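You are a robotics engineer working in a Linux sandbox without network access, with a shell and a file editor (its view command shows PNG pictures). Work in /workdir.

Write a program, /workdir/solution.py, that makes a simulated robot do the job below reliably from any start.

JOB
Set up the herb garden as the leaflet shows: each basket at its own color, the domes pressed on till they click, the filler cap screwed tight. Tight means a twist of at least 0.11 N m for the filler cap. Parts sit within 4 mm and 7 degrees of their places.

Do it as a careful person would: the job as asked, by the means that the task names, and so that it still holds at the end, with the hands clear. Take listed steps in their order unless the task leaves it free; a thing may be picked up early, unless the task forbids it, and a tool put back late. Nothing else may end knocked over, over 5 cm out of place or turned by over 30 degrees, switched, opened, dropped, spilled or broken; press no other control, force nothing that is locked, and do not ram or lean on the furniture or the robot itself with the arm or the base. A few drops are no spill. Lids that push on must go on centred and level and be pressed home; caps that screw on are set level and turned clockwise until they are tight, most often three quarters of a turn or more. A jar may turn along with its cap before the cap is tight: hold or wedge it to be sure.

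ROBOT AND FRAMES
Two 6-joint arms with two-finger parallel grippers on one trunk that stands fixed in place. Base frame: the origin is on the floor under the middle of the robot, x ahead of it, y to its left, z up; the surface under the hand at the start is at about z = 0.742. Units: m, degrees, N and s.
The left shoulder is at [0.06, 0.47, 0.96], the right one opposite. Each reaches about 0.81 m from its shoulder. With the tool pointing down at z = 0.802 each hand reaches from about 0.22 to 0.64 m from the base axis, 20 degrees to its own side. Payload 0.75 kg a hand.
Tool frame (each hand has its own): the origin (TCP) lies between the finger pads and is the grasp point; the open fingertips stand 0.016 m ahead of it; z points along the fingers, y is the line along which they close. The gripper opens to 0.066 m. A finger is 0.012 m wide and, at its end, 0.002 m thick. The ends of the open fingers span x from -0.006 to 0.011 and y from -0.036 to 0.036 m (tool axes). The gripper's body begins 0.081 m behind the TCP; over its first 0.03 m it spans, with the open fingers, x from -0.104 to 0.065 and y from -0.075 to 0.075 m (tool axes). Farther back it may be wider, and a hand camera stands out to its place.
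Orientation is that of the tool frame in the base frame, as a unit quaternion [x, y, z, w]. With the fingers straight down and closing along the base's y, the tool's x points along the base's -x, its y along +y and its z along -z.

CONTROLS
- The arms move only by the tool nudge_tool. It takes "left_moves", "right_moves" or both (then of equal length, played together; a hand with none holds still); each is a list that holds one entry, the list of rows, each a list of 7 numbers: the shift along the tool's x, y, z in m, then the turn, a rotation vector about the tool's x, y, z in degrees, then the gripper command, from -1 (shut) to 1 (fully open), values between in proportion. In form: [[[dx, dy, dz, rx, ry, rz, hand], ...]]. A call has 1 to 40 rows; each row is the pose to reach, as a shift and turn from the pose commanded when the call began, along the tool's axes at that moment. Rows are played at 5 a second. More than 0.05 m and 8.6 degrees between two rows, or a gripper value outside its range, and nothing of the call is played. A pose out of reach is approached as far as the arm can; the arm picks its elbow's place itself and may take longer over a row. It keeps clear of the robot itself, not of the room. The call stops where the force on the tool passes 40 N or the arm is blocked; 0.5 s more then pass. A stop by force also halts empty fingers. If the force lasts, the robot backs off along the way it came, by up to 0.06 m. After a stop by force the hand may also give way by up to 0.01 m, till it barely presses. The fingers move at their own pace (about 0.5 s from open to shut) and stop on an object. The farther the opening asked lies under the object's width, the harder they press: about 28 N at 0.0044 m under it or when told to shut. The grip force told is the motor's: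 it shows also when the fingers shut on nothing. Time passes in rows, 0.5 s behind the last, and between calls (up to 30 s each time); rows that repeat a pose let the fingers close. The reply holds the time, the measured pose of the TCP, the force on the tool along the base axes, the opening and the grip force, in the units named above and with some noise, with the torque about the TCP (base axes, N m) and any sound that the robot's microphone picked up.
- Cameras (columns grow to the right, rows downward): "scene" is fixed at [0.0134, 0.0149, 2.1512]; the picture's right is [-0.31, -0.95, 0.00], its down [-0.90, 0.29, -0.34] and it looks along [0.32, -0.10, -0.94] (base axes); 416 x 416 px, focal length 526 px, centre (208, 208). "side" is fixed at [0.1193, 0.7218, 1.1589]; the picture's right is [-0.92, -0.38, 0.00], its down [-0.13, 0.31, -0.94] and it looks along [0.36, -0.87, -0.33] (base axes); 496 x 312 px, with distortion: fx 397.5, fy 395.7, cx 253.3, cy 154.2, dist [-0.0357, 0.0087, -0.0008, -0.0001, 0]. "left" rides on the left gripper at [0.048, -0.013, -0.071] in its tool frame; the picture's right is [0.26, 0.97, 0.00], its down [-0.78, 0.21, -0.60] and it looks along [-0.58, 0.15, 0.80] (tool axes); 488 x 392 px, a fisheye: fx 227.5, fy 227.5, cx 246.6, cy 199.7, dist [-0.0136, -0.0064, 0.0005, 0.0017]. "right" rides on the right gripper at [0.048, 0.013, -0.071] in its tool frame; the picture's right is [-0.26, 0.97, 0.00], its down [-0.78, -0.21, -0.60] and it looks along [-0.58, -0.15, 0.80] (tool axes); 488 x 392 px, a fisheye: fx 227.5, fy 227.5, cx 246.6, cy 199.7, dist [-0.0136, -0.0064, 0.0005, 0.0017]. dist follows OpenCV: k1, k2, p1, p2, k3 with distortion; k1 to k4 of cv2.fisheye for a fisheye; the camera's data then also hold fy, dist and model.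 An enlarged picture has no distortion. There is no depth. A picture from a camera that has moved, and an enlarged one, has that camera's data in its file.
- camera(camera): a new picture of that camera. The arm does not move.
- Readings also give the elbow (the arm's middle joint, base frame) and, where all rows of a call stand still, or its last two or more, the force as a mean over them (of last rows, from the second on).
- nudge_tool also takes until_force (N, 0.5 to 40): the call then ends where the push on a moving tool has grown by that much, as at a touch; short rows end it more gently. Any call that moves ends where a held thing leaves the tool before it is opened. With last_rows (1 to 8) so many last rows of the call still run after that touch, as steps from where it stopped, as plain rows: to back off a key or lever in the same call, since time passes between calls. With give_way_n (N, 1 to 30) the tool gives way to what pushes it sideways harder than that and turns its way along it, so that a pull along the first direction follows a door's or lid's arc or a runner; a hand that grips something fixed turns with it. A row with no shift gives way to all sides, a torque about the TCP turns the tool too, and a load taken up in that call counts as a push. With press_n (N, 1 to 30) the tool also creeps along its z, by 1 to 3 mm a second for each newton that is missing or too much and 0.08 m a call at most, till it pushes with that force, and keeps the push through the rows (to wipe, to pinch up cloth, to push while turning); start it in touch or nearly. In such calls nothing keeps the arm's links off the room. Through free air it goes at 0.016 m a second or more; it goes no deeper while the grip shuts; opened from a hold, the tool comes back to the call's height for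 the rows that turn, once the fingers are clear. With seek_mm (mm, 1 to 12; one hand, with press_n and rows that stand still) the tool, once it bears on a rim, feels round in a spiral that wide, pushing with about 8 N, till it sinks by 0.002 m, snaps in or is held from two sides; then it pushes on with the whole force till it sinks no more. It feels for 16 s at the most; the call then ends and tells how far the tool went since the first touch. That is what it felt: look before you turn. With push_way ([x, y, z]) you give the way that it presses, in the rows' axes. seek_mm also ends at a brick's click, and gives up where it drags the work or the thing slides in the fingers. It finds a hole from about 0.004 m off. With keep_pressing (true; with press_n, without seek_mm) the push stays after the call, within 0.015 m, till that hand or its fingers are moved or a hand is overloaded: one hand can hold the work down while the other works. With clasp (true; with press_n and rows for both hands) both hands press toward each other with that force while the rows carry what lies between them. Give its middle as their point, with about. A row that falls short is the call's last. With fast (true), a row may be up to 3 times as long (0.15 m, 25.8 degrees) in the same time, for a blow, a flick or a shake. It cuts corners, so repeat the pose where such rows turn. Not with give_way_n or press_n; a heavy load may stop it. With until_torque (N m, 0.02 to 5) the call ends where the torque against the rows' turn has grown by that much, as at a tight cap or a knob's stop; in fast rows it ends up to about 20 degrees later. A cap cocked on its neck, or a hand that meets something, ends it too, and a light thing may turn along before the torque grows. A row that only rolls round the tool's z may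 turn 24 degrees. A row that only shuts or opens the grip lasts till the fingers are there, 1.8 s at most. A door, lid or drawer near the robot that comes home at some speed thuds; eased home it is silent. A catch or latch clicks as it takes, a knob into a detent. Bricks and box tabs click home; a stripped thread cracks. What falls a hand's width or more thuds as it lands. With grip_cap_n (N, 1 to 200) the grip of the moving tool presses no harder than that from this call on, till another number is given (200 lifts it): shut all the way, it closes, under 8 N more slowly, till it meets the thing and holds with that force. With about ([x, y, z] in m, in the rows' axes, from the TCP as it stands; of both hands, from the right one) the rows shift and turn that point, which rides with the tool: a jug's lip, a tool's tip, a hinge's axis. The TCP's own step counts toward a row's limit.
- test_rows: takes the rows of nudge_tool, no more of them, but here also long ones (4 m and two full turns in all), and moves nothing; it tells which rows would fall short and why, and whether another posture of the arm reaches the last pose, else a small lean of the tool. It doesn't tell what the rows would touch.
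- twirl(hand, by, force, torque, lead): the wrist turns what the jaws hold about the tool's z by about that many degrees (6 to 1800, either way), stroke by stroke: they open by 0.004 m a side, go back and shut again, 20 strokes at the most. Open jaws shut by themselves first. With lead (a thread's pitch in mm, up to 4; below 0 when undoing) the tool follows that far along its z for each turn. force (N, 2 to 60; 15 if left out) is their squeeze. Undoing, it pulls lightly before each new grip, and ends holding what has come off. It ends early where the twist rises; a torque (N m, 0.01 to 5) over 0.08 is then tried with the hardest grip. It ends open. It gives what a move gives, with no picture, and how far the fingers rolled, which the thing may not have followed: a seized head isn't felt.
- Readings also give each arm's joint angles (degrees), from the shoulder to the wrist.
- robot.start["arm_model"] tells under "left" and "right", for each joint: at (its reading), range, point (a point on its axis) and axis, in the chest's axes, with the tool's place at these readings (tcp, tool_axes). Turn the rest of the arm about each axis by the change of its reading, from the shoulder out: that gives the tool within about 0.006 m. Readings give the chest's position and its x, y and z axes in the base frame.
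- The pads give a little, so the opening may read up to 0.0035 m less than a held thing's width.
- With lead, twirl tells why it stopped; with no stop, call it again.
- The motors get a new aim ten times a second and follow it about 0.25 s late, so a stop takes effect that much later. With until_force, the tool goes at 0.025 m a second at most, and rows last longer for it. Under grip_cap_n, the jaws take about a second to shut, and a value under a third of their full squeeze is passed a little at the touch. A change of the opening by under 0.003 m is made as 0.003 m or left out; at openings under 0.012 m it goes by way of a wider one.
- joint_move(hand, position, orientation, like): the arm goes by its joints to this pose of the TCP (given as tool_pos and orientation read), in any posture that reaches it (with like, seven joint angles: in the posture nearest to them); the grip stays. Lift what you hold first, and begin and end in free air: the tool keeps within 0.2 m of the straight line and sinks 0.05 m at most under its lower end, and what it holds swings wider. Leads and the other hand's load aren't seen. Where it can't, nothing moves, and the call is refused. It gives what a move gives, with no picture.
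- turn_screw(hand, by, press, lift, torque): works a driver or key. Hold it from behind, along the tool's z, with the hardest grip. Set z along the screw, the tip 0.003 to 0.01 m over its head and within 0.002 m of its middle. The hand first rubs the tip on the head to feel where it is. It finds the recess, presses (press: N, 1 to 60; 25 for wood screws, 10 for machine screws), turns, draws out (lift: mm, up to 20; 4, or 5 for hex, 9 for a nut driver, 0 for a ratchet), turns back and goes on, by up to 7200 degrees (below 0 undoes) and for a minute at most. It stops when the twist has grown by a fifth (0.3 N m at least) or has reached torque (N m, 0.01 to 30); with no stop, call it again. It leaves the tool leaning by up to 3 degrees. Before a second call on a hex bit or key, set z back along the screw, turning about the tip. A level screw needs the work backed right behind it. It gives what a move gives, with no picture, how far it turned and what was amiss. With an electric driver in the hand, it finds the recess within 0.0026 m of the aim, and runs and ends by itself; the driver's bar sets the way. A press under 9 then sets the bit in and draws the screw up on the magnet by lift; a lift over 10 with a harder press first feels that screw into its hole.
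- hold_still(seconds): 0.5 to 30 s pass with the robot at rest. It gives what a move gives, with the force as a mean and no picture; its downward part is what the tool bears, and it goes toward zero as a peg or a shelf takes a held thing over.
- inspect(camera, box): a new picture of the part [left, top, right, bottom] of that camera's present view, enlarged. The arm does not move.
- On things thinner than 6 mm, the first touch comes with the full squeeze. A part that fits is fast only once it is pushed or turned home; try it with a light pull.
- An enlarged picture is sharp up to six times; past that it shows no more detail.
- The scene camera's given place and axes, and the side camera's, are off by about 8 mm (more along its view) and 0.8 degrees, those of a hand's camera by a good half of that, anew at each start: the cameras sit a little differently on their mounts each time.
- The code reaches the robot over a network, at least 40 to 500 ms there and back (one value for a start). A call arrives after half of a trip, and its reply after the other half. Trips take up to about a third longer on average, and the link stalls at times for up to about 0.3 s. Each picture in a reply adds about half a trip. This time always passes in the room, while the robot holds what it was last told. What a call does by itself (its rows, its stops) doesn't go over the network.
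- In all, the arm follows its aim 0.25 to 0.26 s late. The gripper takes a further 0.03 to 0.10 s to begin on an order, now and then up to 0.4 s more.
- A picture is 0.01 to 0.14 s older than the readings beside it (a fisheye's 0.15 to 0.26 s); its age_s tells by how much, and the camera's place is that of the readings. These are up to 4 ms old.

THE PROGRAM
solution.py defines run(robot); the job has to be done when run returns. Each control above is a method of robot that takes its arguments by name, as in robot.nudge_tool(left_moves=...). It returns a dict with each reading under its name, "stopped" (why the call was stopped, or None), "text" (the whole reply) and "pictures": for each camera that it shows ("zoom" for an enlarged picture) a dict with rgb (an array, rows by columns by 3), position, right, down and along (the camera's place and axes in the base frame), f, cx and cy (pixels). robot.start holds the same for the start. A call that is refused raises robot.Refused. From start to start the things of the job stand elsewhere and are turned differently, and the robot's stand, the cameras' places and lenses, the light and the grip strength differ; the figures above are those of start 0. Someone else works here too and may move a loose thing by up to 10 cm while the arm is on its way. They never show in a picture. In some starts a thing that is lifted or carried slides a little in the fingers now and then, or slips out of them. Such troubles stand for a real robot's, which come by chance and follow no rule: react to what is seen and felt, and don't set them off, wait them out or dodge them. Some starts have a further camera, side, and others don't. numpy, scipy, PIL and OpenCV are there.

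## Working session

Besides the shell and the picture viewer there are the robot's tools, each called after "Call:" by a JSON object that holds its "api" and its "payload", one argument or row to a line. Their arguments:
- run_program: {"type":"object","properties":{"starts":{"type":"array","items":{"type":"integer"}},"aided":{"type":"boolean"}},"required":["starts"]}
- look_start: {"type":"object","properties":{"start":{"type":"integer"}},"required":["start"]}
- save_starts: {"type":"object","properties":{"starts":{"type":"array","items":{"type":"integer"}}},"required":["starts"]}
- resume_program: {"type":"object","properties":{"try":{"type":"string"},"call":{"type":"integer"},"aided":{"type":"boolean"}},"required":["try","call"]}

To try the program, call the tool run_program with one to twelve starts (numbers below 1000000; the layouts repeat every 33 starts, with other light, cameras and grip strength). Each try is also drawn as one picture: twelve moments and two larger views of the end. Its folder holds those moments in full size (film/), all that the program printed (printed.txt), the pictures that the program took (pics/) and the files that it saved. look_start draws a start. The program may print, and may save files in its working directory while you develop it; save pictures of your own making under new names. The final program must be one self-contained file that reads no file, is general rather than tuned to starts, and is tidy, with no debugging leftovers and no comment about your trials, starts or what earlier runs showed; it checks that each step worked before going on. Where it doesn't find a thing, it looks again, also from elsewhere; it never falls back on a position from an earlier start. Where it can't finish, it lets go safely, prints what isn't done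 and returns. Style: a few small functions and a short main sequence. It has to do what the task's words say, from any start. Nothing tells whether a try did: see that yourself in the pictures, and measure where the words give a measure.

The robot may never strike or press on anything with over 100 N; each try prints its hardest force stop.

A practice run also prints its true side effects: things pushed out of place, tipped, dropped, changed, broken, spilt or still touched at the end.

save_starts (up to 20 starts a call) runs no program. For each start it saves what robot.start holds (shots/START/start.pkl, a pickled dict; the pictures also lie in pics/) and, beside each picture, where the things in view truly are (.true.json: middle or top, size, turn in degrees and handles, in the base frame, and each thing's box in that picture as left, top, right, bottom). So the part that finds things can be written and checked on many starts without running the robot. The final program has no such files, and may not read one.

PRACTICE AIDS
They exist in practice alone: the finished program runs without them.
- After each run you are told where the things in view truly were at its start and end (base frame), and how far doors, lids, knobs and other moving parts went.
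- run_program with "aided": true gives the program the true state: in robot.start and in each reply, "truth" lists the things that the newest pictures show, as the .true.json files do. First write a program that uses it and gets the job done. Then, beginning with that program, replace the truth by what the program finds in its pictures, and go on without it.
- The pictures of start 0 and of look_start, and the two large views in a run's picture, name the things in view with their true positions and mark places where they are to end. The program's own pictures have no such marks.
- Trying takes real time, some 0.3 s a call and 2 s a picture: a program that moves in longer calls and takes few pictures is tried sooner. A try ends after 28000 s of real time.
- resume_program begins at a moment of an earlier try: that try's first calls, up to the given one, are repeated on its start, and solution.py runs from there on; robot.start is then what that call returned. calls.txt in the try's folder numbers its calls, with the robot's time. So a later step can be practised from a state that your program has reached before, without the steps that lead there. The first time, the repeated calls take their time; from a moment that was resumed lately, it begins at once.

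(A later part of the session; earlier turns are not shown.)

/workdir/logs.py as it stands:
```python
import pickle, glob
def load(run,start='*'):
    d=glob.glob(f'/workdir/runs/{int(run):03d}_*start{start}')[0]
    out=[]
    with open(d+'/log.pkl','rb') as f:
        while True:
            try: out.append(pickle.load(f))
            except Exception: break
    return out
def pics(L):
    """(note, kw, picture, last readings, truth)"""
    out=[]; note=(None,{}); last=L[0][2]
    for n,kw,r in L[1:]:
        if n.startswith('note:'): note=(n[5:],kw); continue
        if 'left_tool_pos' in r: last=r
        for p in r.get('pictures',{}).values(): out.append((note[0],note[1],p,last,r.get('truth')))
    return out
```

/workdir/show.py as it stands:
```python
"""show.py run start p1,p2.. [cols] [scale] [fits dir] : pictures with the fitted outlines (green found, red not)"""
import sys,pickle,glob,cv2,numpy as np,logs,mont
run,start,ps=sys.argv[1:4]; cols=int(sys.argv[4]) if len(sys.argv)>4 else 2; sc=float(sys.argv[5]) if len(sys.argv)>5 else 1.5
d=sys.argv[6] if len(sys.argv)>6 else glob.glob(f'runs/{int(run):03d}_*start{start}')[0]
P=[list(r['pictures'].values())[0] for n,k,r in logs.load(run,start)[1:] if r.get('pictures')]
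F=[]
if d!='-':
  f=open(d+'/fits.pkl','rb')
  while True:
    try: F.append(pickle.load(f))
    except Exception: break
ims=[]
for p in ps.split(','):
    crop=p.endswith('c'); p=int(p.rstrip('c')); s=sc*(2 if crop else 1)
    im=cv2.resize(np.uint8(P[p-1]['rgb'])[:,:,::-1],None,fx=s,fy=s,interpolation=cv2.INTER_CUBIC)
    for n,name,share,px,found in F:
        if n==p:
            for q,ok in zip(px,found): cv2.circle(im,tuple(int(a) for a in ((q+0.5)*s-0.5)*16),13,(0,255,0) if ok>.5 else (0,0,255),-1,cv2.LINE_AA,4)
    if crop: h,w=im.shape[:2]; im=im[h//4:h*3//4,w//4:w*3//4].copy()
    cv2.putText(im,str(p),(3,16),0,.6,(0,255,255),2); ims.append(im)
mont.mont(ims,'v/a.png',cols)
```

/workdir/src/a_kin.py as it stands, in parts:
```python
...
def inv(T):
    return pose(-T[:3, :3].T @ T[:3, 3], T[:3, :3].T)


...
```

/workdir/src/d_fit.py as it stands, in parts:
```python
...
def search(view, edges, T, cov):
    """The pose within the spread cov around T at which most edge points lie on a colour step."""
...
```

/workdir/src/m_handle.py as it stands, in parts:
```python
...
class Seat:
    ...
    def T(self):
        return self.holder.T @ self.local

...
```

```bash
cd /workdir && awk '$1>=537 && $1<=600' runs/018_start40/dev.txt | grep -E "PLAN|LOWER|grip|fit .* dome|travel" | sed 's/  */ /g' | cut -c1-120 | head -90
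```

```text
 537 1018 p221 fit right dome 0.97 62 m 1.08 [-0.3 0.1 -0.1 0.1 0.4 -0. ]
 537 1018 p221 fit right dome 0.94 25 m 0.42 [-0.1 0.1 0.2 -0. 0. -0. ]
 537 1018 p221 fit right dome 1.00 55 m 1.12 [ 0.9 -1.6 -2.2 2.1 0.8 0. ]
 537 1018 p221 fit right dome 0.73 37 m 0.48 [ 0. 0.1 -0.4 0.4 -0.4 -0. ]
 537 1018 p221 PLAN dome [0.51 0.22] left tilt 0 width 0.038 stop [0.29 0.03]
 538 1029 p221 travel right [ 0.21 -0.58 1.08] miss [0.32 1.89 0.62] q [-35. -34. 117. -3. 94. -1.]
 539 1034 p221 travel left [0.51 0.22 0.82] miss [-0.18 0.81 -0.1 ] q [-28. 43. 70. -1. 67. 2.]
 540 1034 p222 fit left dome 0.86 62 m 1.00 [-1.3 0.8 0.3 0. -0. -0. ]
 543 1039 p223 fit left dome 0.94 62 m 1.18 [-0.2 -0.1 0.3 0. -0. -0. ]
 544 1042 p223 grip (0, 10) w 35.9 8.8
 546 1044 p224 fit left dome 0.78 60 m 1.02 [ 2. 0. 0.2 -2.9 -6.7 -0. ]
 547 1049 p224 travel left [0.29 0.02 0.79] miss [-1.27 1.79 0.53] q [-61. 47. 69. -3. 73. -1.]
 548 1049 p225 fit left dome 0.87 57 m 1.20 [ 0.1 -0.1 -0.2 -0.2 0. 0. ]
 548 1049 p225 fit left dome 1.00 8 m 0.25 [ 0.1 -0. -0.3 0. -0. 0. ]
 548 1049 p225 fit left dome 0.71 31 m 0.50 [ 0. -0.1 0.4 -0.3 -0.2 -0. ]
 550 1054 p225 grip (0.045700000000000005,) w 45.3 0.0
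 552 1056 p226 fit left dome 0.60 13 m -0.19 [ 0.2 -0.1 0.3 -0. -0.1 0. ]
 552 1056 p226 fit left dome 0.81 18 m 0.18 [-0.1 -0.2 -0.2 0. -0.1 0. ]
 552 1056 p226 fit left dome 0.81 39 m 0.68 [ 0.1 -0.1 0. -0.2 -0.3 -0. ]
 552 1056 p226 fit left dome 0.92 61 m 1.06 [-2.4 -0.4 -2.9 -0.8 0.1 0. ]
 552 1056 p226 PLAN dome [0.29 0.03] right tilt 9 width 0.038 stop None
 553 1064 p226 travel left [0.21 0.58 1.08] miss [0.33 1.38 2.47] q [ 36. -31. 114. -1. 98. 2.]
 554 1071 p226 travel right [0.29 0.03 0.81] miss [ 4.49 -1.66 1.6 ] q [67. 43. 74. -6. 52. 8.]
 555 1071 p227 fit right dome 0.97 62 m 1.15 [ 0.5 -0. 0.7 0.1 -0.5 0. ]
 558 1076 p228 fit right dome 0.97 62 m 1.38 [-0.1 -0.3 1.3 0.6 -0.1 0. ]
 560 1078 p229 fit right dome 0.96 62 m 1.35 [-0. -0.1 0.2 0.2 -0. -0. ]
 561 1081 p229 grip (0, 10) w 35.2 8.0
 563 1083 p230 fit right dome 0.93 58 m 1.13 [ 0.1 0.9 -0.1 1.9 -2. 0. ]
 563 1083 p230 fit right dome 0.90 19 m 0.25 [-0.2 -0.4 -0.1 0. -0. 0. ]
 563 1083 p230 fit right dome 0.84 15 m 0.30 [ 0.2 -0.1 0.1 0. -0.1 0. ]
 564 1087 p230 travel right [ 0.41 -0.13 0.88] miss [ 0.65 -0.84 -0.62] q [46. 27. 89. -3. 53. 3.]
 565 1087 p231 fit right dome 0.87 56 m 1.21 [ 0.1 -1.9 1.2 -0.8 1.2 0. ]
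 565 1087 p231 fit right dome 1.00 17 m 0.70 [-0. -0.1 -0. -0.2 0. 0. ]
 567 1090 p232 fit right dome 0.98 56 m 1.30 [ 0.1 -0.2 0.4 -0.1 0.3 0. ]
 567 1090 p232 fit right dome 0.96 15 m 0.67 [-0.1 -0. 0. -0. 0. -0. ]
 567 1090 p232 LOWER 15 beside 0.7 above 15.6 [-0.4 0.5 15.6 -0.1 0.5 0.1] ()
 569 1092 p233 fit right dome 0.95 59 m 1.21 [ 3.5 -3.9 2.2 -15.3 -13.4 0.2]
 569 1092 p233 fit right dome 0.92 10 m 0.37 [-0.1 -0.1 -0. -0. 0. -0. ]
 569 1092 p233 LOWER 5 beside 3.9 above 8.9 [ 2.2 -3.2 8.9 -15.4 -13.6 -0.3] (0,)
 570 1100 p233 travel left [0.49 0.17 0.94] miss [ 1.08 1.89 -1.24] q [-15. 36. 80. -64. 78. 113.]
 573 1103 p235 fit right dome 0.92 59 m 1.28 [-0.3 0.2 -0.1 0.5 0.9 -0. ]
 573 1103 p235 fit right dome 0.90 14 m 0.41 [ 0.1 -0. -0.3 0.1 0.1 0. ]
 573 1103 p235 fit right dome 1.00 16 m 0.83 [-0.1 -0. 0.1 -0.1 -0. 0. ]
 574 1103 p236 fit left dome 0.97 46 m 1.23 [-0.4 -0. -0.8 -0.1 -0.7 0. ]
 574 1103 p236 fit left dome 1.00 10 m 0.76 [ 0.2 0.1 0.3 0. 0. -0. ]
 574 1103 p236 fit left dome 0.96 41 m 1.10 [ 0.1 -0.3 0.7 0.1 -0.2 -0. ]
 574 1103 p236 fit left dome 0.88 38 m 1.14 [ 4.3 -2.1 3.7 -3.4 -3.5 0.1]
 574 1103 p236 fit left dome 0.88 38 m 0.88 [-0.4 1.6 -1.4 1.6 1.4 0.1]
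 574 1103 p236 LOWER 15 beside 3.1 above 14.3 [-2.6 1.6 14.3 1.8 1.8 0.1] ()
 576 1107 p237 fit right dome 0.93 59 m 1.27 [ 0.3 -0.4 0.3 -0.8 -0.7 0. ]
 576 1107 p237 fit right dome 1.00 11 m 0.44 [ 0. -0. -0.1 0. 0. 0. ]
 576 1107 p237 fit right dome 1.00 23 m 0.92 [ 0.2 0. -0.1 -0. 0.1 0. ]
 577 1107 p238 fit left dome 0.94 42 m 1.20 [-0.2 0.1 -0.4 -0. -0.3 -0. ]
 577 1107 p238 fit left dome 1.00 10 m 0.73 [ 0.1 0.1 0. 0. 0. -0. ]
 577 1107 p238 fit left dome 0.92 41 m 1.09 [ 0.1 -0.2 0.4 -0.1 -0.2 -0. ]
 577 1107 p238 fit left dome 0.89 38 m 1.20 [ 0.4 -0.1 0.3 -0.6 -0.5 0. ]
 577 1107 p238 fit left dome 0.93 38 m 0.99 [-1.4 2. -0.4 3. 0.8 0.2]
 577 1107 p238 LOWER 15 beside 3.4 above 15.2 [-2.1 2.7 15.2 2.6 -0.1 0.2] ()
 579 1110 p239 fit right dome 0.89 57 m 1.16 [ 1.3 -1.4 0.3 -1. -1.2 0. ]
 579 1110 p239 fit right dome 0.97 23 m 0.86 [ 0.1 -0. -0.1 -0. 0.1 0. ]
 580 1110 p240 fit left dome 1.00 42 m 1.22 [-0.5 0.2 -0.2 -0.1 -0.3 -0. ]
 580 1110 p240 fit left dome 1.00 10 m 0.77 [ 0.1 0.2 0. -0. 0. -0. ]
 580 1110 p240 fit left dome 0.93 41 m 1.11 [ 0. -0.2 0.3 -0.1 -0. -0. ]
 580 1110 p240 fit left dome 0.93 38 m 1.16 [ 0.4 -0.2 0.1 -0.3 -0.1 0. ]
 580 1110 p240 fit left dome 0.96 37 m 1.04 [-0.2 0.7 -0.3 0.8 0.5 0. ]
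 580 1110 p240 LOWER 15 beside 1.1 above 14.1 [ 1.1 -0.3 14.1 0.2 -0.9 0.3] ()
 582 1114 p241 fit right dome 0.92 57 m 1.19 [ 0.3 -0.7 0.4 -1.3 -0.7 0. ]
 582 1114 p241 fit right dome 1.00 21 m 0.81 [ 0.2 -0.1 -0.2 -0. 0.1 -0. ]
 583 1114 p242 fit left dome 0.94 42 m 1.20 [-0.2 -0. -0.2 -0. -0.2 0. ]
 583 1114 p242 fit left dome 1.00 10 m 0.71 [ 0.1 0.2 0. -0. 0. -0. ]
 583 1114 p242 fit left dome 0.90 41 m 1.06 [-0.2 -0.5 0.6 -0.9 -1. 0. ]
 583 1114 p242 fit left dome 0.90 39 m 1.24 [ 0.3 -0. 0.1 -0.2 -0.1 0. ]
 583 1114 p242 fit left dome 1.00 35 m 1.03 [-0.1 0.8 0. 0.8 0.4 0. ]
 583 1114 p242 LOWER 5 beside 2.4 above 9.5 [-0.6 2.3 9.5 0.2 -0.1 0.1] (0,)
 585 1117 p243 fit right dome 0.91 57 m 1.17 [ 0.2 -0.7 0.3 -1.2 -0.6 -0. ]
 585 1117 p243 fit right dome 1.00 11 m 0.41 [-0. 0. 0.1 -0. 0. -0. ]
 585 1117 p243 fit right dome 1.00 24 m 0.89 [ 1. 0.1 -0.3 -0. -0. -0. ]
 586 1117 p244 fit left dome 0.99 42 m 1.22 [-0.1 -0. -0.1 -0. -0.2 -0. ]
 586 1117 p244 fit left dome 1.00 10 m 0.71 [ 0.1 0.2 0. -0. 0. -0. ]
 586 1117 p244 fit left dome 0.88 41 m 1.11 [ 0. -0.2 0.1 -0. -0.1 -0. ]
 586 1117 p244 fit left dome 0.97 39 m 1.27 [ 0.3 -0. 0.1 -0.2 -0.1 0. ]
 586 1117 p244 fit left dome 0.88 37 m 0.97 [-1.1 1.2 -0.4 1.7 1.5 0. ]
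 586 1117 p244 LOWER 15 beside 1.4 above 15.2 [-1.1 0.8 15.2 0.6 1. 0. ] ()
 588 1120 p245 fit right dome 0.94 57 m 1.17 [ 1. -1.1 0.3 -1.2 -1.1 0. ]
 588 1120 p245 fit right dome 1.00 24 m 0.87 [ 0.1 0.1 -0.1 0. 0.1 0. ]
 589 1120 p246 fit left dome 0.94 42 m 1.21 [-0.1 0.1 -0.2 0. -0.1 -0. ]
 589 1120 p246 fit left dome 1.00 10 m 0.81 [ 0. 0.2 -0. -0. 0. -0. ]
 589 1120 p246 fit left dome 0.89 38 m 1.05 [-0. -0.1 -0. -0. -0.1 -0. ]
 589 1120 p246 fit left dome 0.94 39 m 1.25 [ 0.2 0.1 -0. -0.1 -0.1 -0. ]
 589 1120 p246 fit left dome 0.88 37 m 0.94 [-0.2 0.9 -0.4 1.1 0.6 0. ]
```

```bash
cd /workdir && python3 show.py 18 40 232c,233c,240,242 2 1.5
```

```text
(no output)
```

View /workdir/v/a.png

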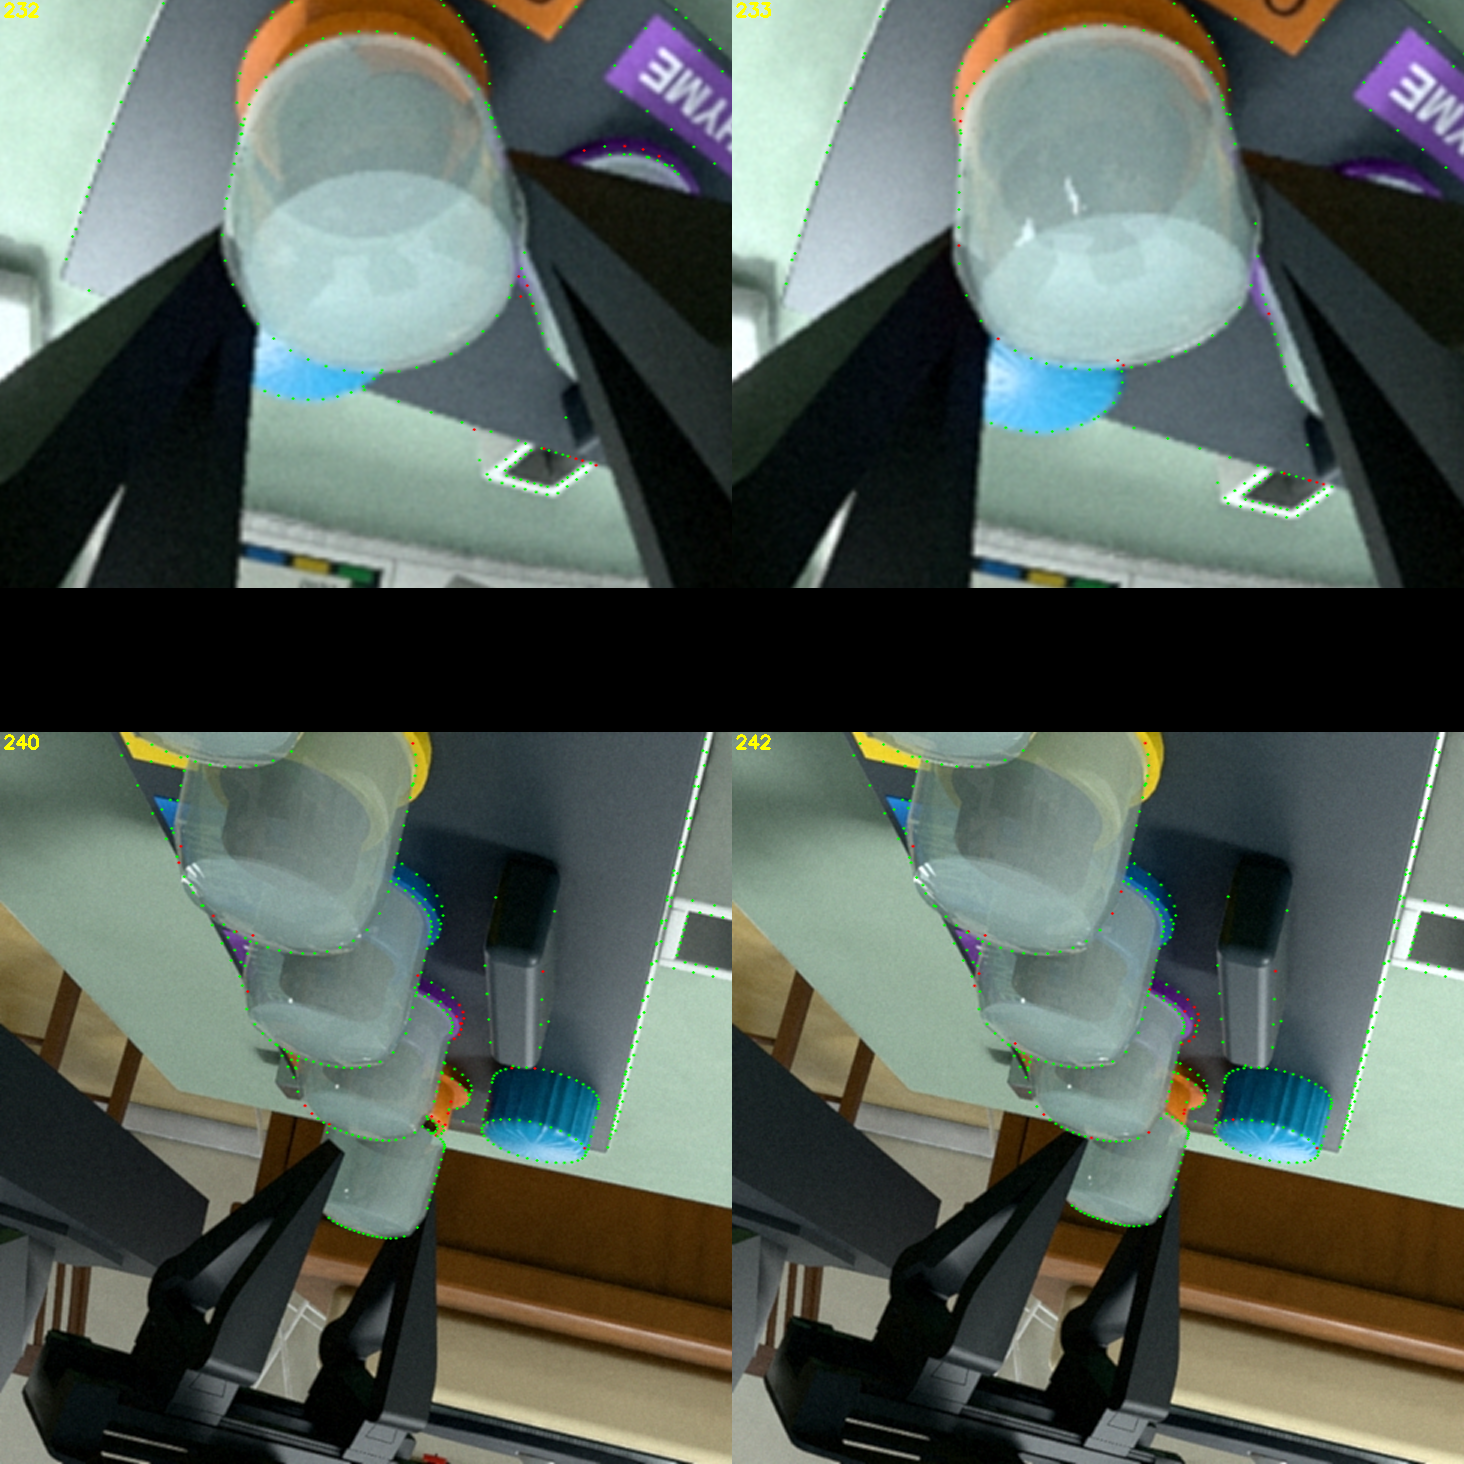

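```bash
cd /workdir && cat ev.py | head -50; cat > an4.py <<'E'
"""entries of one kind: offset before the try and after, in the hand's horizontal axes"""
import sys,glob,re,pickle,numpy as np
from scipy.spatial.transform import Rotation as R
np.set_printoptions(precision=1,suppress=True,linewidth=200)
run,kind=sys.argv[1:3]
for d in sorted(glob.glob(f'runs/{int(run):03d}_*')):
    O={}
    f=open(d+'/obs.pkl','rb')
    while True:
        try: o=pickle.load(f)
        except Exception: break
        if o['held']: O[o['p']]=o
    last=None
    for l in open(d+'/dev.txt'):
        if 'PLAN' in l: arm='left' if ' left ' in l else 'right'; tilt=l.split('tilt ')[1].split()[0]; on=kind in l; last=None; k=0
        if 'LOWER' in l and on:
            p=int(l.split()[2][1:]); h=int(l.split()[4]); v=np.array(re.search(r'\[(.*)\]',l).group(1).split(),float)
            o=[O[q] for q in (p,p-1,p-2) if q in O and O[q]['cam']==arm][0]
            tool=o['camT']@np.linalg.inv(o['local']); P=o['camT']@o['poses'][o['part']]
            y=P[:3,:3].T@tool[:3,1]; a=np.arctan2(y[1],y[0])-np.pi/2; A=R.from_rotvec([0,0,-a]).as_matrix()
            v=np.r_[A@v[:3],A@v[3:]]
            if '(0,)' in l and last is not None: print(d[-2:],arm[0],tilt,k,'p%d'%p,last[:3],'->',v[:5], 'IN' if v[2]<h+3 else ''); k+=1
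            last=v if l.strip().endswith('()') else None
E
python3 an4.py 18 dome
```

```text
"""offline access to dumped observations"""
from mock import *
import logs
class Ctx:
    def __init__(s,run,start):
        L=logs.load(run,start); s.P=[list(r['pictures'].values())[0] for n,k,r in L[1:] if r.get('pictures')]
        R=type('R',(),{})(); R.start=L[0][2]; s.b=Bench(R); s.O=[]
        f=open(glob.glob(f'/workdir/runs/{run:03d}_*start{start}/obs.pkl')[0],'rb')
        while True:
            try: s.O.append(pickle.load(f))
            except Exception: break
    def set(s,d):
        b=s.b; cam=type('C',(),{})(); cam.T=d['camT']; cam.local=d['local']; cam.fingers=finger_shape(d['width']); cam.name=d['cam']
        for p,T in zip(b.parts,d['poses']):
            p.parent=None if T is None else b.table
            if T is not None: p.local=inv(b.table.T)@cam.T@T
        return View(s.P[d['p']-1],cam),b.parts[d['part']]
39 l 10 0 p164 [ 0.6 -0.2 15. ] -> [ 2.8 -0.6 11.6 -0.4 -1.4] 
39 l 10 1 p173 [ 0.9 -0.2 16.7] -> [-4.1 -1.1  6.3 -0.6 19.2] IN
39 l -20 0 p191 [ 0.4 -0.  15.6] -> [ 1.8  0.5  3.2  0.4 -0.2] IN
39 l -30 0 p201 [-0.9 -0.4 17. ] -> [-2.  -0.1 12.2  0.3  0.2] 
39 l -30 1 p206 [-0.3  1.  15.1] -> [-1.5 -0.2 11.9 -0.   0.3] 
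39 l -30 2 p212 [ 0.8 -0.7 15.8] -> [-1.6  0.6 10.7  0.4  0.7] 
39 l -30 3 p216 [ 0.5 -0.5 13.2] -> [-2.4  0.3 10.4 -0.1  0.5] 
39 l -30 4 p220 [ 0.1  0.2 15.7] -> [-0.7 -0.4 10.6  0.1  0.2] 
39 l -30 5 p224 [ 0.6  0.4 13.9] -> [-0.1  0.1  6.6  0.   0.1] IN
39 r 9 0 p244 [ 0.   0.1 14.6] -> [-0.  -0.5  5.4  0.3 -0.4] IN
39 r 1 0 p259 [ 0.1 -0.1 14.8] -> [-1.5 -0.   4.1  0.5  2.6] IN
40 l 0 0 p162 [-0.1  0.6 16. ] -> [ 2.   1.6  9.9 -4.2  0.8] 
40 l 0 1 p167 [-0.4 -0.  14.6] -> [-0.1  0.9 10.4  0.9 13.4] 
40 l 0 2 p173 [ 0.   0.3 15.4] -> [ 0.6 -0.4  9.8  1.4  2.8] 
40 l 0 3 p177 [ 0.7  0.3 14.9] -> [-0.6  0.4  4.5  0.   0.3] IN
40 l 0 0 p188 [ 0.1  0.3 17. ] -> [-0.7  0.2  4.5 -0.2  0. ] IN
40 l -10 0 p198 [-0.1  0.  17.4] -> [-2.2 -0.1  9.  -0.1 -3. ] 
40 l -10 1 p203 [-0.4 -0.5 15.7] -> [-2.4  0.2 10.7  0.   0.1] 
40 l -10 2 p207 [ 0.8  0.4 14.7] -> [-1.4  1.3  5.1  0.1 -0. ] IN
40 l 20 0 p218 [ 1.  -0.  13.8] -> [-1.5  0.3  2.5 -0.1  0.5] IN
40 r 9 0 p233 [ 0.6 -0.1 15.6] -> [-3.8  0.7  8.9  1.4 20.5] 
40 r 9 1 p242 [-1.  -0.6 14.1] -> [ 2.  -1.2  9.5 -0.2 -0.1] 
40 r 9 2 p248 [-1.1  0.  15.5] -> [ 1.3 -0.4 10.5 -0.1  2.8] 
40 r 9 3 p256 [ 1.  -1.6 15.3] -> [ 0.1 -1.5 10.   0.5  7.6] 
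40 r 9 4 p264 [-4.3 -1.2 13.5] -> [ 6.9 -9.2 11.7  0.2 -0.2] 
40 r 9 5 p272 [ 2.7 -1.7 15.4] -> [ 6.2 -2.5 14.  -0.7 -2.3] 
40 r 9 6 p280 [ 0.1 -0.  15. ] -> [ 3.1 -3.  12.3  0.1 -1.2] 
40 r 9 7 p288 [-1.1 -5.5 14.6] -> [21.5 -6.1 25.6 -1.5 -7.3] 
40 r 9 8 p296 [-0.9 16.8 16.3] -> [14.7  6.4 19.2  1.8 -5. ] 
40 r 20 0 p317 [-0.  -0.6 16.2] -> [ 0.3 -0.1  9.9  1.3  7.1] 
40 r 20 1 p322 [-0.  -0.8 14.6] -> [-0.7 -0.8  3.9 -0.1 -0.2] IN
42 r -0 0 p185 [ 0.3  1.  15.1] -> [ 2.1  0.1 12.5  0.4  0.1] 
42 r -0 1 p190 [ 0.8 -0.2 15.1] -> [-1.1  0.   4.   0.1  0.7] IN
42 r 3 0 p205 [ 0.6  0.7 13.8] -> [ 2.3  0.9  9.6 -0.   3.6] 
42 r 3 1 p210 [-0.4  0.6 16.1] -> [-1.3 -0.2  5.9 -0.   2.4] IN
42 r -0 0 p228 [-0.2  0.3 15.2] -> [ 1.1 -0.4  6.1  0.1 -0.1] IN
42 r 20 0 p239 [-0.3 -0.6 15.8] -> [-0.1 -1.1  5.1  0.2  0.4] IN
42 r -21 0 p250 [ 0.3  0.1 14.5] -> [ 2.2 -0.1 10.9  0.1  1.8] 
42 r -21 1 p257 [-0.6 -0.3 15.2] -> [-0.6  0.4  4.5  0.   0.1] IN
45 l 20 0 p166 [ 1.1 -0.4 16. ] -> [-6.  -0.8  7.5  1.5 16.2] IN
45 l -20 0 p179 [-1.4  0.8 14.2] -> [ 0.3  0.6  5.8  0.3 -0.4] IN
45 r 9 0 p197 [ 0.6  0.7 16.5] -> [ 1.1  0.5 11.2  1.3  8.8] 
45 r 9 1 p202 [ 0.8 -0.7 15. ] -> [ 0.6 -0.1 10.3 -0.1 13.8] 
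45 r 9 2 p206 [-0.1  0.4 14.5] -> [ 0.2 -1.  10.7 -0.6  7.2] 
45 r 9 3 p214 [-1.8  1.6 14.3] -> [ 1.  -2.   8.2 -3.2 10.4] 
45 r 9 4 p222 [-0.9  1.4 15.6] -> [ 0.9 -0.7 10.7 -0.6  3.9] 
45 r 9 5 p226 [ 0.6  0.4 16.1] -> [ 1.5 -2.2  9.2  0.5 -0.6] 
45 r 9 6 p230 [ 0.   0.  16.4] -> [ 1.6 -1.  10.6  0.3  1.4] 
45 r 9 7 p238 [-6.1  0.2 11.9] -> [ 1.9 -2.8 10.9  0.1  2.6] 
45 r 9 8 p246 [ 1.1  1.4 15.7] -> [ 3.5 -2.8 17.9  2.5 -2.1] 
45 r 9 9 p254 [ 3.3  0.6 18. ] -> [ 2.5 -2.8 19.6  1.1 -1.2] 
```

```bash
cd /workdir && python3 an4.py 18 basket | awk '{$1=$1};1' | cut -c1-70 | paste - - | head -20; python3 an4.py 18 sponge | awk '{$1=$1};1' | cut -c1-70 | paste - - | head -20; for k in post lamp deck; do echo $k; python3 an4.py 18 $k | awk '{$1=$1};1' | cut -c1-70 | paste - -; done
```

```text
39 r 10 0 p83 [ 0.1 1.3 40. ] -> [-0.7 1.1 30.5 -0.1 0.3] IN	39 r 0 0 p91 [-0.4 1.4 40.7] -> [-0.3 0.9 30.3 0.4 0.1] IN
39 r 0 0 p99 [ 0.1 0.3 39.8] -> [ 0.4 1. 29.9 0.2 0.2] IN	39 r 0 0 p107 [ 1. 0.3 39.8] -> [ 0.8 0.4 29.8 0.3 -0.2] IN
39 r 0 0 p115 [-0.8 1.2 40.4] -> [-0.7 0.7 31.1 -0. 0.3] IN	40 r -30 0 p80 [-0.5 0.8 41.7] -> [ 0.3 -0.8 27.8 0.2 -0. ] IN
40 l 10 0 p88 [ 0.4 0.6 39.4] -> [-0.7 0.6 29.9 0. 0.1] IN	40 r 10 0 p96 [-0.3 0.2 39.7] -> [-0.8 0.6 29.8 0. 0.1] IN
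40 r 0 0 p104 [-0.3 1. 38.8] -> [-0.1 -0.3 29.7 0.2 0.1] IN	40 r 0 0 p112 [-1. 0.1 40.9] -> [ 0. -1.4 25.5 -0.1 -0.2] IN
41 r 10 0 p84 [ 0.9 0.1 42.2] -> [ 1.5 1. 31.4 0.1 -0. ] IN	41 r 20 0 p94 [ 1.2 0.3 44.3] -> [ 1. 0. 32.4 0. -0.1] IN
41 r -30 0 p102 [-1. 0.7 41.1] -> [ 1.5 -0.9 27. -0.3 -0.6] IN	41 l 30 0 p112 [ 0.3 1. 40.5] -> [ 0.1 -1.6 28.7 -0.2 -0. ] IN
41 l 20 0 p120 [ 0.1 -0.3 39.6] -> [ 1. 1. 29.3 0.1 -0.3] IN	42 r 0 0 p99 [-0.1 -1.1 39.7] -> [-0.1 0.4 30.1 0.1 0.1] IN
42 r 0 0 p107 [ 0.5 -0.9 40.3] -> [-0.9 -0.4 29.8 0.1 0.4] IN	42 r 0 0 p115 [-0.4 0.5 41.4] -> [-0.4 0.5 30.7 -0.1 0.5] IN
42 r 0 0 p123 [-0.9 0.8 40.7] -> [-0.6 0.5 30.8 -0.1 -0.3] IN	42 r 0 0 p131 [-0. 0.1 39.7] -> [ 1.1 0.1 29.3 -0. -0.2] IN
45 r 10 0 p67 [ 0.1 1.1 41.5] -> [ 0.1 0.8 30. 0.2 0.1] IN	45 r 0 0 p75 [-1.3 0.4 39.7] -> [-0.8 0.3 28.3 -0. 0.1] IN
45 r 0 0 p83 [-0.1 -0.8 41.4] -> [-0.4 -1. 29.3 0.1 -0.1] IN	45 r 0 0 p91 [ 1.1 1.5 41.3] -> [ 0.9 0.3 30.8 0.3 -0.3] IN
45 r 0 0 p99 [-0.8 0. 39.8] -> [-0.1 0.3 30.2 -0. -0.4] IN	
39 r 30 0 p124 [-0.5 -0.1 50.4] -> [ 0. 0.2 39.4 0.4 0.3] IN	39 r 0 0 p132 [-1.1 0.4 51.4] -> [ 0.1 -0.3 42.1 -0.1 0.1] IN
39 r 0 0 p140 [ 0.3 0.8 51.4] -> [-0.3 1.1 41.1 0.1 -0. ] IN	39 r -0 0 p148 [-1.1 0.6 50.9] -> [-0.8 0.6 40.8 0.1 0.4] IN
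39 r 0 0 p156 [-0. 0.6 50.8] -> [ 0.1 0.6 41.7 0.1 0. ] IN	40 l 30 0 p120 [-0.5 -0.7 50. ] -> [ 0.1 -1. 41. -0.3 -0.2] IN
40 l 20 0 p129 [ 0.1 -0.2 50.8] -> [ 0.2 -0.4 41.1 -0.1 0.4] IN	40 r 10 0 p137 [ 0.1 -0.3 50.6] -> [-0. -0.1 41.9 0.2 0.2] IN
40 r 0 0 p146 [ 0.4 0.2 51.1] -> [ 0.4 -0.8 40.7 0. 0.3] IN	40 r 0 0 p154 [-1.2 -0.2 49.8] -> [-0.6 0.8 39.8 0.1 0.4] IN
41 l 30 0 p129 [-0.7 0.6 50.6] -> [-0.4 0.2 40.8 -0. 0.1] IN	41 l -30 0 p137 [-0.3 -0.3 51.7] -> [-0.2 -0.7 40.4 -0.4 0.7] IN
41 l -40 0 p145 [-0.3 -1.3 51.2] -> [ 0.8 -0.4 39.4 0.2 -0.4] IN	41 r 30 0 p153 [-0.4 1.3 51.6] -> [-0.5 1.1 40.4 0. -0.1] IN
42 r 30 0 p140 [-1.5 -0.6 50.6] -> [-0.5 -1.3 41.7 -0.4 0. ] IN	42 r -10 0 p148 [ 0.4 -0.3 50.5] -> [ 0.8 -0.5 41.8 -0.1 0.1] IN
42 r 0 0 p156 [ 0.1 -2.3 50.4] -> [ 0.5 -1.3 41. 0.2 0.5] IN	42 r 10 0 p164 [ 1.1 -1. 50.4] -> [ 0.2 -0.8 41.4 0. 0.1] IN
42 r 0 0 p172 [-0.6 -2.1 50.9] -> [-0.5 -1.8 40.7 0.1 0.5] IN	45 l 20 0 p109 [ 0.6 0.3 50.5] -> [ 0.9 0.5 41.1 0. 0.1] IN
45 r -30 0 p131 [ 1.7 1.6 51.6] -> [ 1.1 -0.6 38.8 0.1 -0.7] IN	45 r 10 0 p142 [ 0.6 0.8 51.4] -> [ 0.4 -1.1 41.9 -0.1 0.2] IN
45 r 0 0 p150 [-0.4 0.8 52. ] -> [-0.1 -0.6 41.6 0.3 0.6] IN	45 r 0 0 p158 [-0.1 0.5 52.2] -> [ 0.1 0.6 41.1 0. -0.1] IN
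post
39 r 20 0 p283 [ 1. -0.6 39.9] -> [-0.4 -1.8 35.9 0.1 -0. ]	39 r 20 1 p289 [ 0.1 -0. 39.7] -> [-0.2 0.9 30.5 -0.1 -0.3] IN
40 l 21 0 p347 [ 0.1 0.6 40.7] -> [-0.2 2. 35.6 1.8 0.9]	40 l 21 1 p355 [-1.1 0.9 40.7] -> [-1.2 3.4 36.5 3.8 0.2]
40 l 21 2 p363 [-0.6 0.7 40.4] -> [-0.8 -0.4 30.7 0.1 0.2] IN	42 r 20 0 p277 [ 0. -0.9 41. ] -> [-0.8 0.5 31.9 -0.4 -0.2] IN
lamp
39 r 0 0 p310 [ 0.8 -1.1 31.3] -> [-0.2 -0.6 22. 0.1 -0.1] IN	40 r 20 0 p382 [-0.2 -0.2 30.1] -> [ 2.3 0.5 28.1 0.5 -0.8]
40 r 20 1 p386 [ 0.5 -0.4 34.6] -> [ 0.4 -1.1 15.8 -0.5 0.2] IN	42 r -0 0 p297 [ 1.8 0. 32.6] -> [ 2.3 0.1 26.2 0.1 -2.4]
42 r -0 1 p301 [ 0.4 0.1 32.8] -> [ 0.1 -0.1 22.7 -0.1 -0.1] IN	
deck
39 r -40 0 p59 [ 0.8 0.4 10.5] -> [ 0.4 0.1 0.6 -0. -0.2] IN	40 l -20 0 p39 [ 0. -0.1 6.7] -> [ 0.2 -0.6 2.4 0.1 -0.8] IN
40 l -20 1 p47 [1.4 1.5 8. ] -> [-0.8 -0.7 1.1 0. 0.6] IN	41 l -40 0 p46 [-0.6 -1.4 15. ] -> [-0.1 -2.3 4. -0.9 -0.2]
41 l -40 1 p50 [ 0.1 -0.1 7.2] -> [ 0.2 -0.2 0.6 0.7 -0.6] IN	42 r 20 0 p50 [ 0.9 -0. 11.3] -> [ 0.8 -1.7 4.3 -0.9 0.2]
42 r 20 1 p56 [ 0.2 -0. 10.3] -> [-0.4 -0.9 4.8 -0.4 0.2]	42 r 20 2 p64 [-0.1 0.5 9.4] -> [ 1.2 -1.8 4.5 -0.8 0.2]
42 r 20 3 p68 [ 0.3 0.4 11.1] -> [-0.8 0.1 1.5 -0.2 0.5] IN	45 r 30 0 p41 [ 0.2 -0.2 11.8] -> [-0.2 0.6 1.8 0.1 0.2] IN
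```

```bash
cd /workdir && awk '$3=="p150"||$3=="p151"||$3=="p152"||$3=="p153"||$3=="p154"||$3=="p155"||$3=="p156"||$3=="p157"' runs/018_start41/dev.txt | grep -E "PLAN|LOWER|grip|fit .* (sponge|yellow)|travel|line|TROUB" | sed 's/  */ /g' | cut -c1-130 | head -50; python3 show.py 18 41 152c,153c,154c,155c 2 1.2
```

```text
 385 726 p150 fit right sponge 0.99 64 m 1.57 [-1.7 -0.2 -0.4 -0.3 -0.1 -0. ]
 385 726 p150 fit right yellow basket 0.63 64 m 0.77 [ 0. 0.1 0.2 -0. 0.1 0. ]
 386 732 p150 travel right [ 0.55 -0.05 0.91] miss [-1.71 1.1 -0.53] q [43. 43. 58. -8. 48. 18.]
 387 732 p151 fit right sponge 0.99 63 m 1.54 [-0.1 0.1 -0.1 0.1 0.1 -0. ]
 387 732 p151 fit right yellow basket 0.86 85 m 1.31 [-0.2 0.1 0. -0.1 0. -0. ]
 387 732 p151 fit right sponge 0.93 36 m 1.13 [ 0. 0.2 0. 0.1 -0. 0. ]
 387 732 p151 fit right sponge 0.76 36 m 0.94 [-0.2 0.1 -0.2 0.1 0.1 -0. ]
 387 732 p151 fit right sponge 0.95 36 m 1.12 [ 0.1 0.2 -0.1 0.2 -0.1 0. ]
 388 735 p151 line right miss [-0.26 0.8 0.62] [-0.06 0.15 -0.01] F [0.3, 0.5, 3.3] w 20.2 (None,) {}
 389 735 p152 fit right sponge 1.00 65 m 1.52 [-0.2 0.2 0. 0.1 0.2 0. ]
 389 735 p152 fit right yellow basket 0.72 79 m 1.17 [-0.1 0.1 0.1 -0. 0. -0. ]
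 389 735 p152 fit right sponge 0.88 36 m 1.11 [ 0.2 -0.1 0. -0.1 -0.2 -0. ]
 389 735 p152 fit right sponge 0.85 25 m 0.85 [-0.1 -0.2 -0.2 0. 0. -0. ]
 389 735 p152 fit right sponge 0.93 36 m 1.14 [ 0. 0.2 -0.1 0.1 -0.1 0. ]
 389 735 p152 LOWER 51 beside 1.4 above 51.6 [ 0.7 1.2 51.6 0.2 0.3 0. ] ()
 390 738 p152 line right miss [-0.6 0.43 -0.64] [0.07 0.13 0.28] F [0.8, 1.1, 2.4] w 20.2 (0,) {}
 391 738 p153 fit right sponge 0.94 50 m 1.35 [ 0. -0. 0. -0.2 -0.1 -0. ]
 391 738 p153 fit right yellow basket 0.72 75 m 1.18 [-0.1 0.1 0.1 -0. 0. -0. ]
 391 738 p153 fit right sponge 0.91 31 m 1.14 [ 0. -0.1 0. -0.1 -0. -0. ]
 391 738 p153 fit right sponge 0.81 11 m 0.42 [-0.1 -0.2 -0.1 0. 0. -0. ]
 391 738 p153 fit right sponge 0.91 22 m 1.02 [-0. -0.1 0.1 -0.1 0.1 0. ]
 391 738 p153 LOWER 41 beside 1.1 above 40.4 [ 0.4 1.1 40.4 -0.1 -0.1 0.2] (0,)
 392 741 p153 line right miss [-0.38 0.46 -0.53] [ 0.15 -0.04 0.1 ] F [1.1, 1.6, 2.6] w 20.2 (0,) {}
 393 741 p154 fit right sponge 0.98 28 m 1.23 [ 0.1 -0.3 0. -0.4 -0.2 -0. ]
 393 741 p154 fit right yellow basket 0.88 60 m 1.46 [-0.2 0.4 -0.3 -0.2 -0. -0. ]
 393 741 p154 LOWER 5 beside 0.7 above 3.1 [-0.3 0.7 3.1 -0.3 -0.2 0. ] (0,)
 394 748 p154 grip (0.030199999999999998,) w 23.8 0.1
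 396 750 p155 fit right yellow basket 0.48 75 m 0.60 [ 0.2 0.2 -0. -0.1 0. -0. ]
 396 750 p155 fit right sponge 0.91 31 m 1.09 [ 0.2 -0.1 0.1 0.1 -0.2 -0. ]
 396 750 p155 fit right sponge 0.81 10 m 0.42 [-0. -0.1 0. 0.1 0. -0. ]
 396 750 p155 fit right sponge 0.91 22 m 0.96 [ 0. -0.1 0.1 -0. 0. -0. ]
 396 750 p155 fit right sponge 0.26 40 m -0.13 [ 0.7 -0.3 7.9 -0.3 -0.1 -0. ]
 396 750 p155 TROUBLE it does not show in its place
 399 758 p155 travel right [ 0.54 -0.11 0.87] miss [-0.39 -0.53 -0.7 ] q [ 29. 38. 77. 36. 42. -67.]
 400 758 p156 fit right yellow basket 0.31 72 m 0.22 [ 0. -0.4 -0. 0.1 -0. 0. ]
 400 758 p156 fit right sponge 0.80 36 m 0.86 [-0. 0.1 -0.6 0.5 0.2 -0. ]
 400 758 p156 fit right sponge 0.55 36 m 0.28 [ 0. -0.1 -0.1 -0. -0. -0. ]
 400 758 p156 fit right sponge 0.57 36 m 0.44 [ 0. 0.1 -0. -0. -0. 0. ]
 400 758 p156 fit right sponge 0.33 34 m -0.03 [-0.4 0.2 -1.6 1.7 -1.3 -0. ]
 401 762 p156 travel right [ 0.5 -0.09 0.87] miss [ 0.19 -0.01 -1.97] q [41. 31. 90. -2. 21. 3.]
 402 762 p157 fit right yellow basket 0.51 78 m 0.64 [ 0.3 0.3 0.2 -0.1 0.1 0. ]
 402 762 p157 fit right sponge 0.80 36 m 0.93 [ 0.4 0. 0.2 0.1 -0. 0. ]
 402 762 p157 fit right sponge 0.85 9 m 0.23 [ 0. 0.1 0. -0. -0. 0. ]
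 402 762 p157 fit right sponge 0.64 27 m 0.48 [ 0.1 0.2 0. 0.1 -0.1 0. ]
 402 762 p157 fit right sponge 0.33 37 m 0.07 [ 0.3 1.3 -1.4 -2.3 1.4 -0. ]
 403 767 p157 travel right [ 0.49 -0.06 0.87] miss [1.17 0.27 2.8 ] q [ 53. 39. 76. -37. 44. 71.]
```

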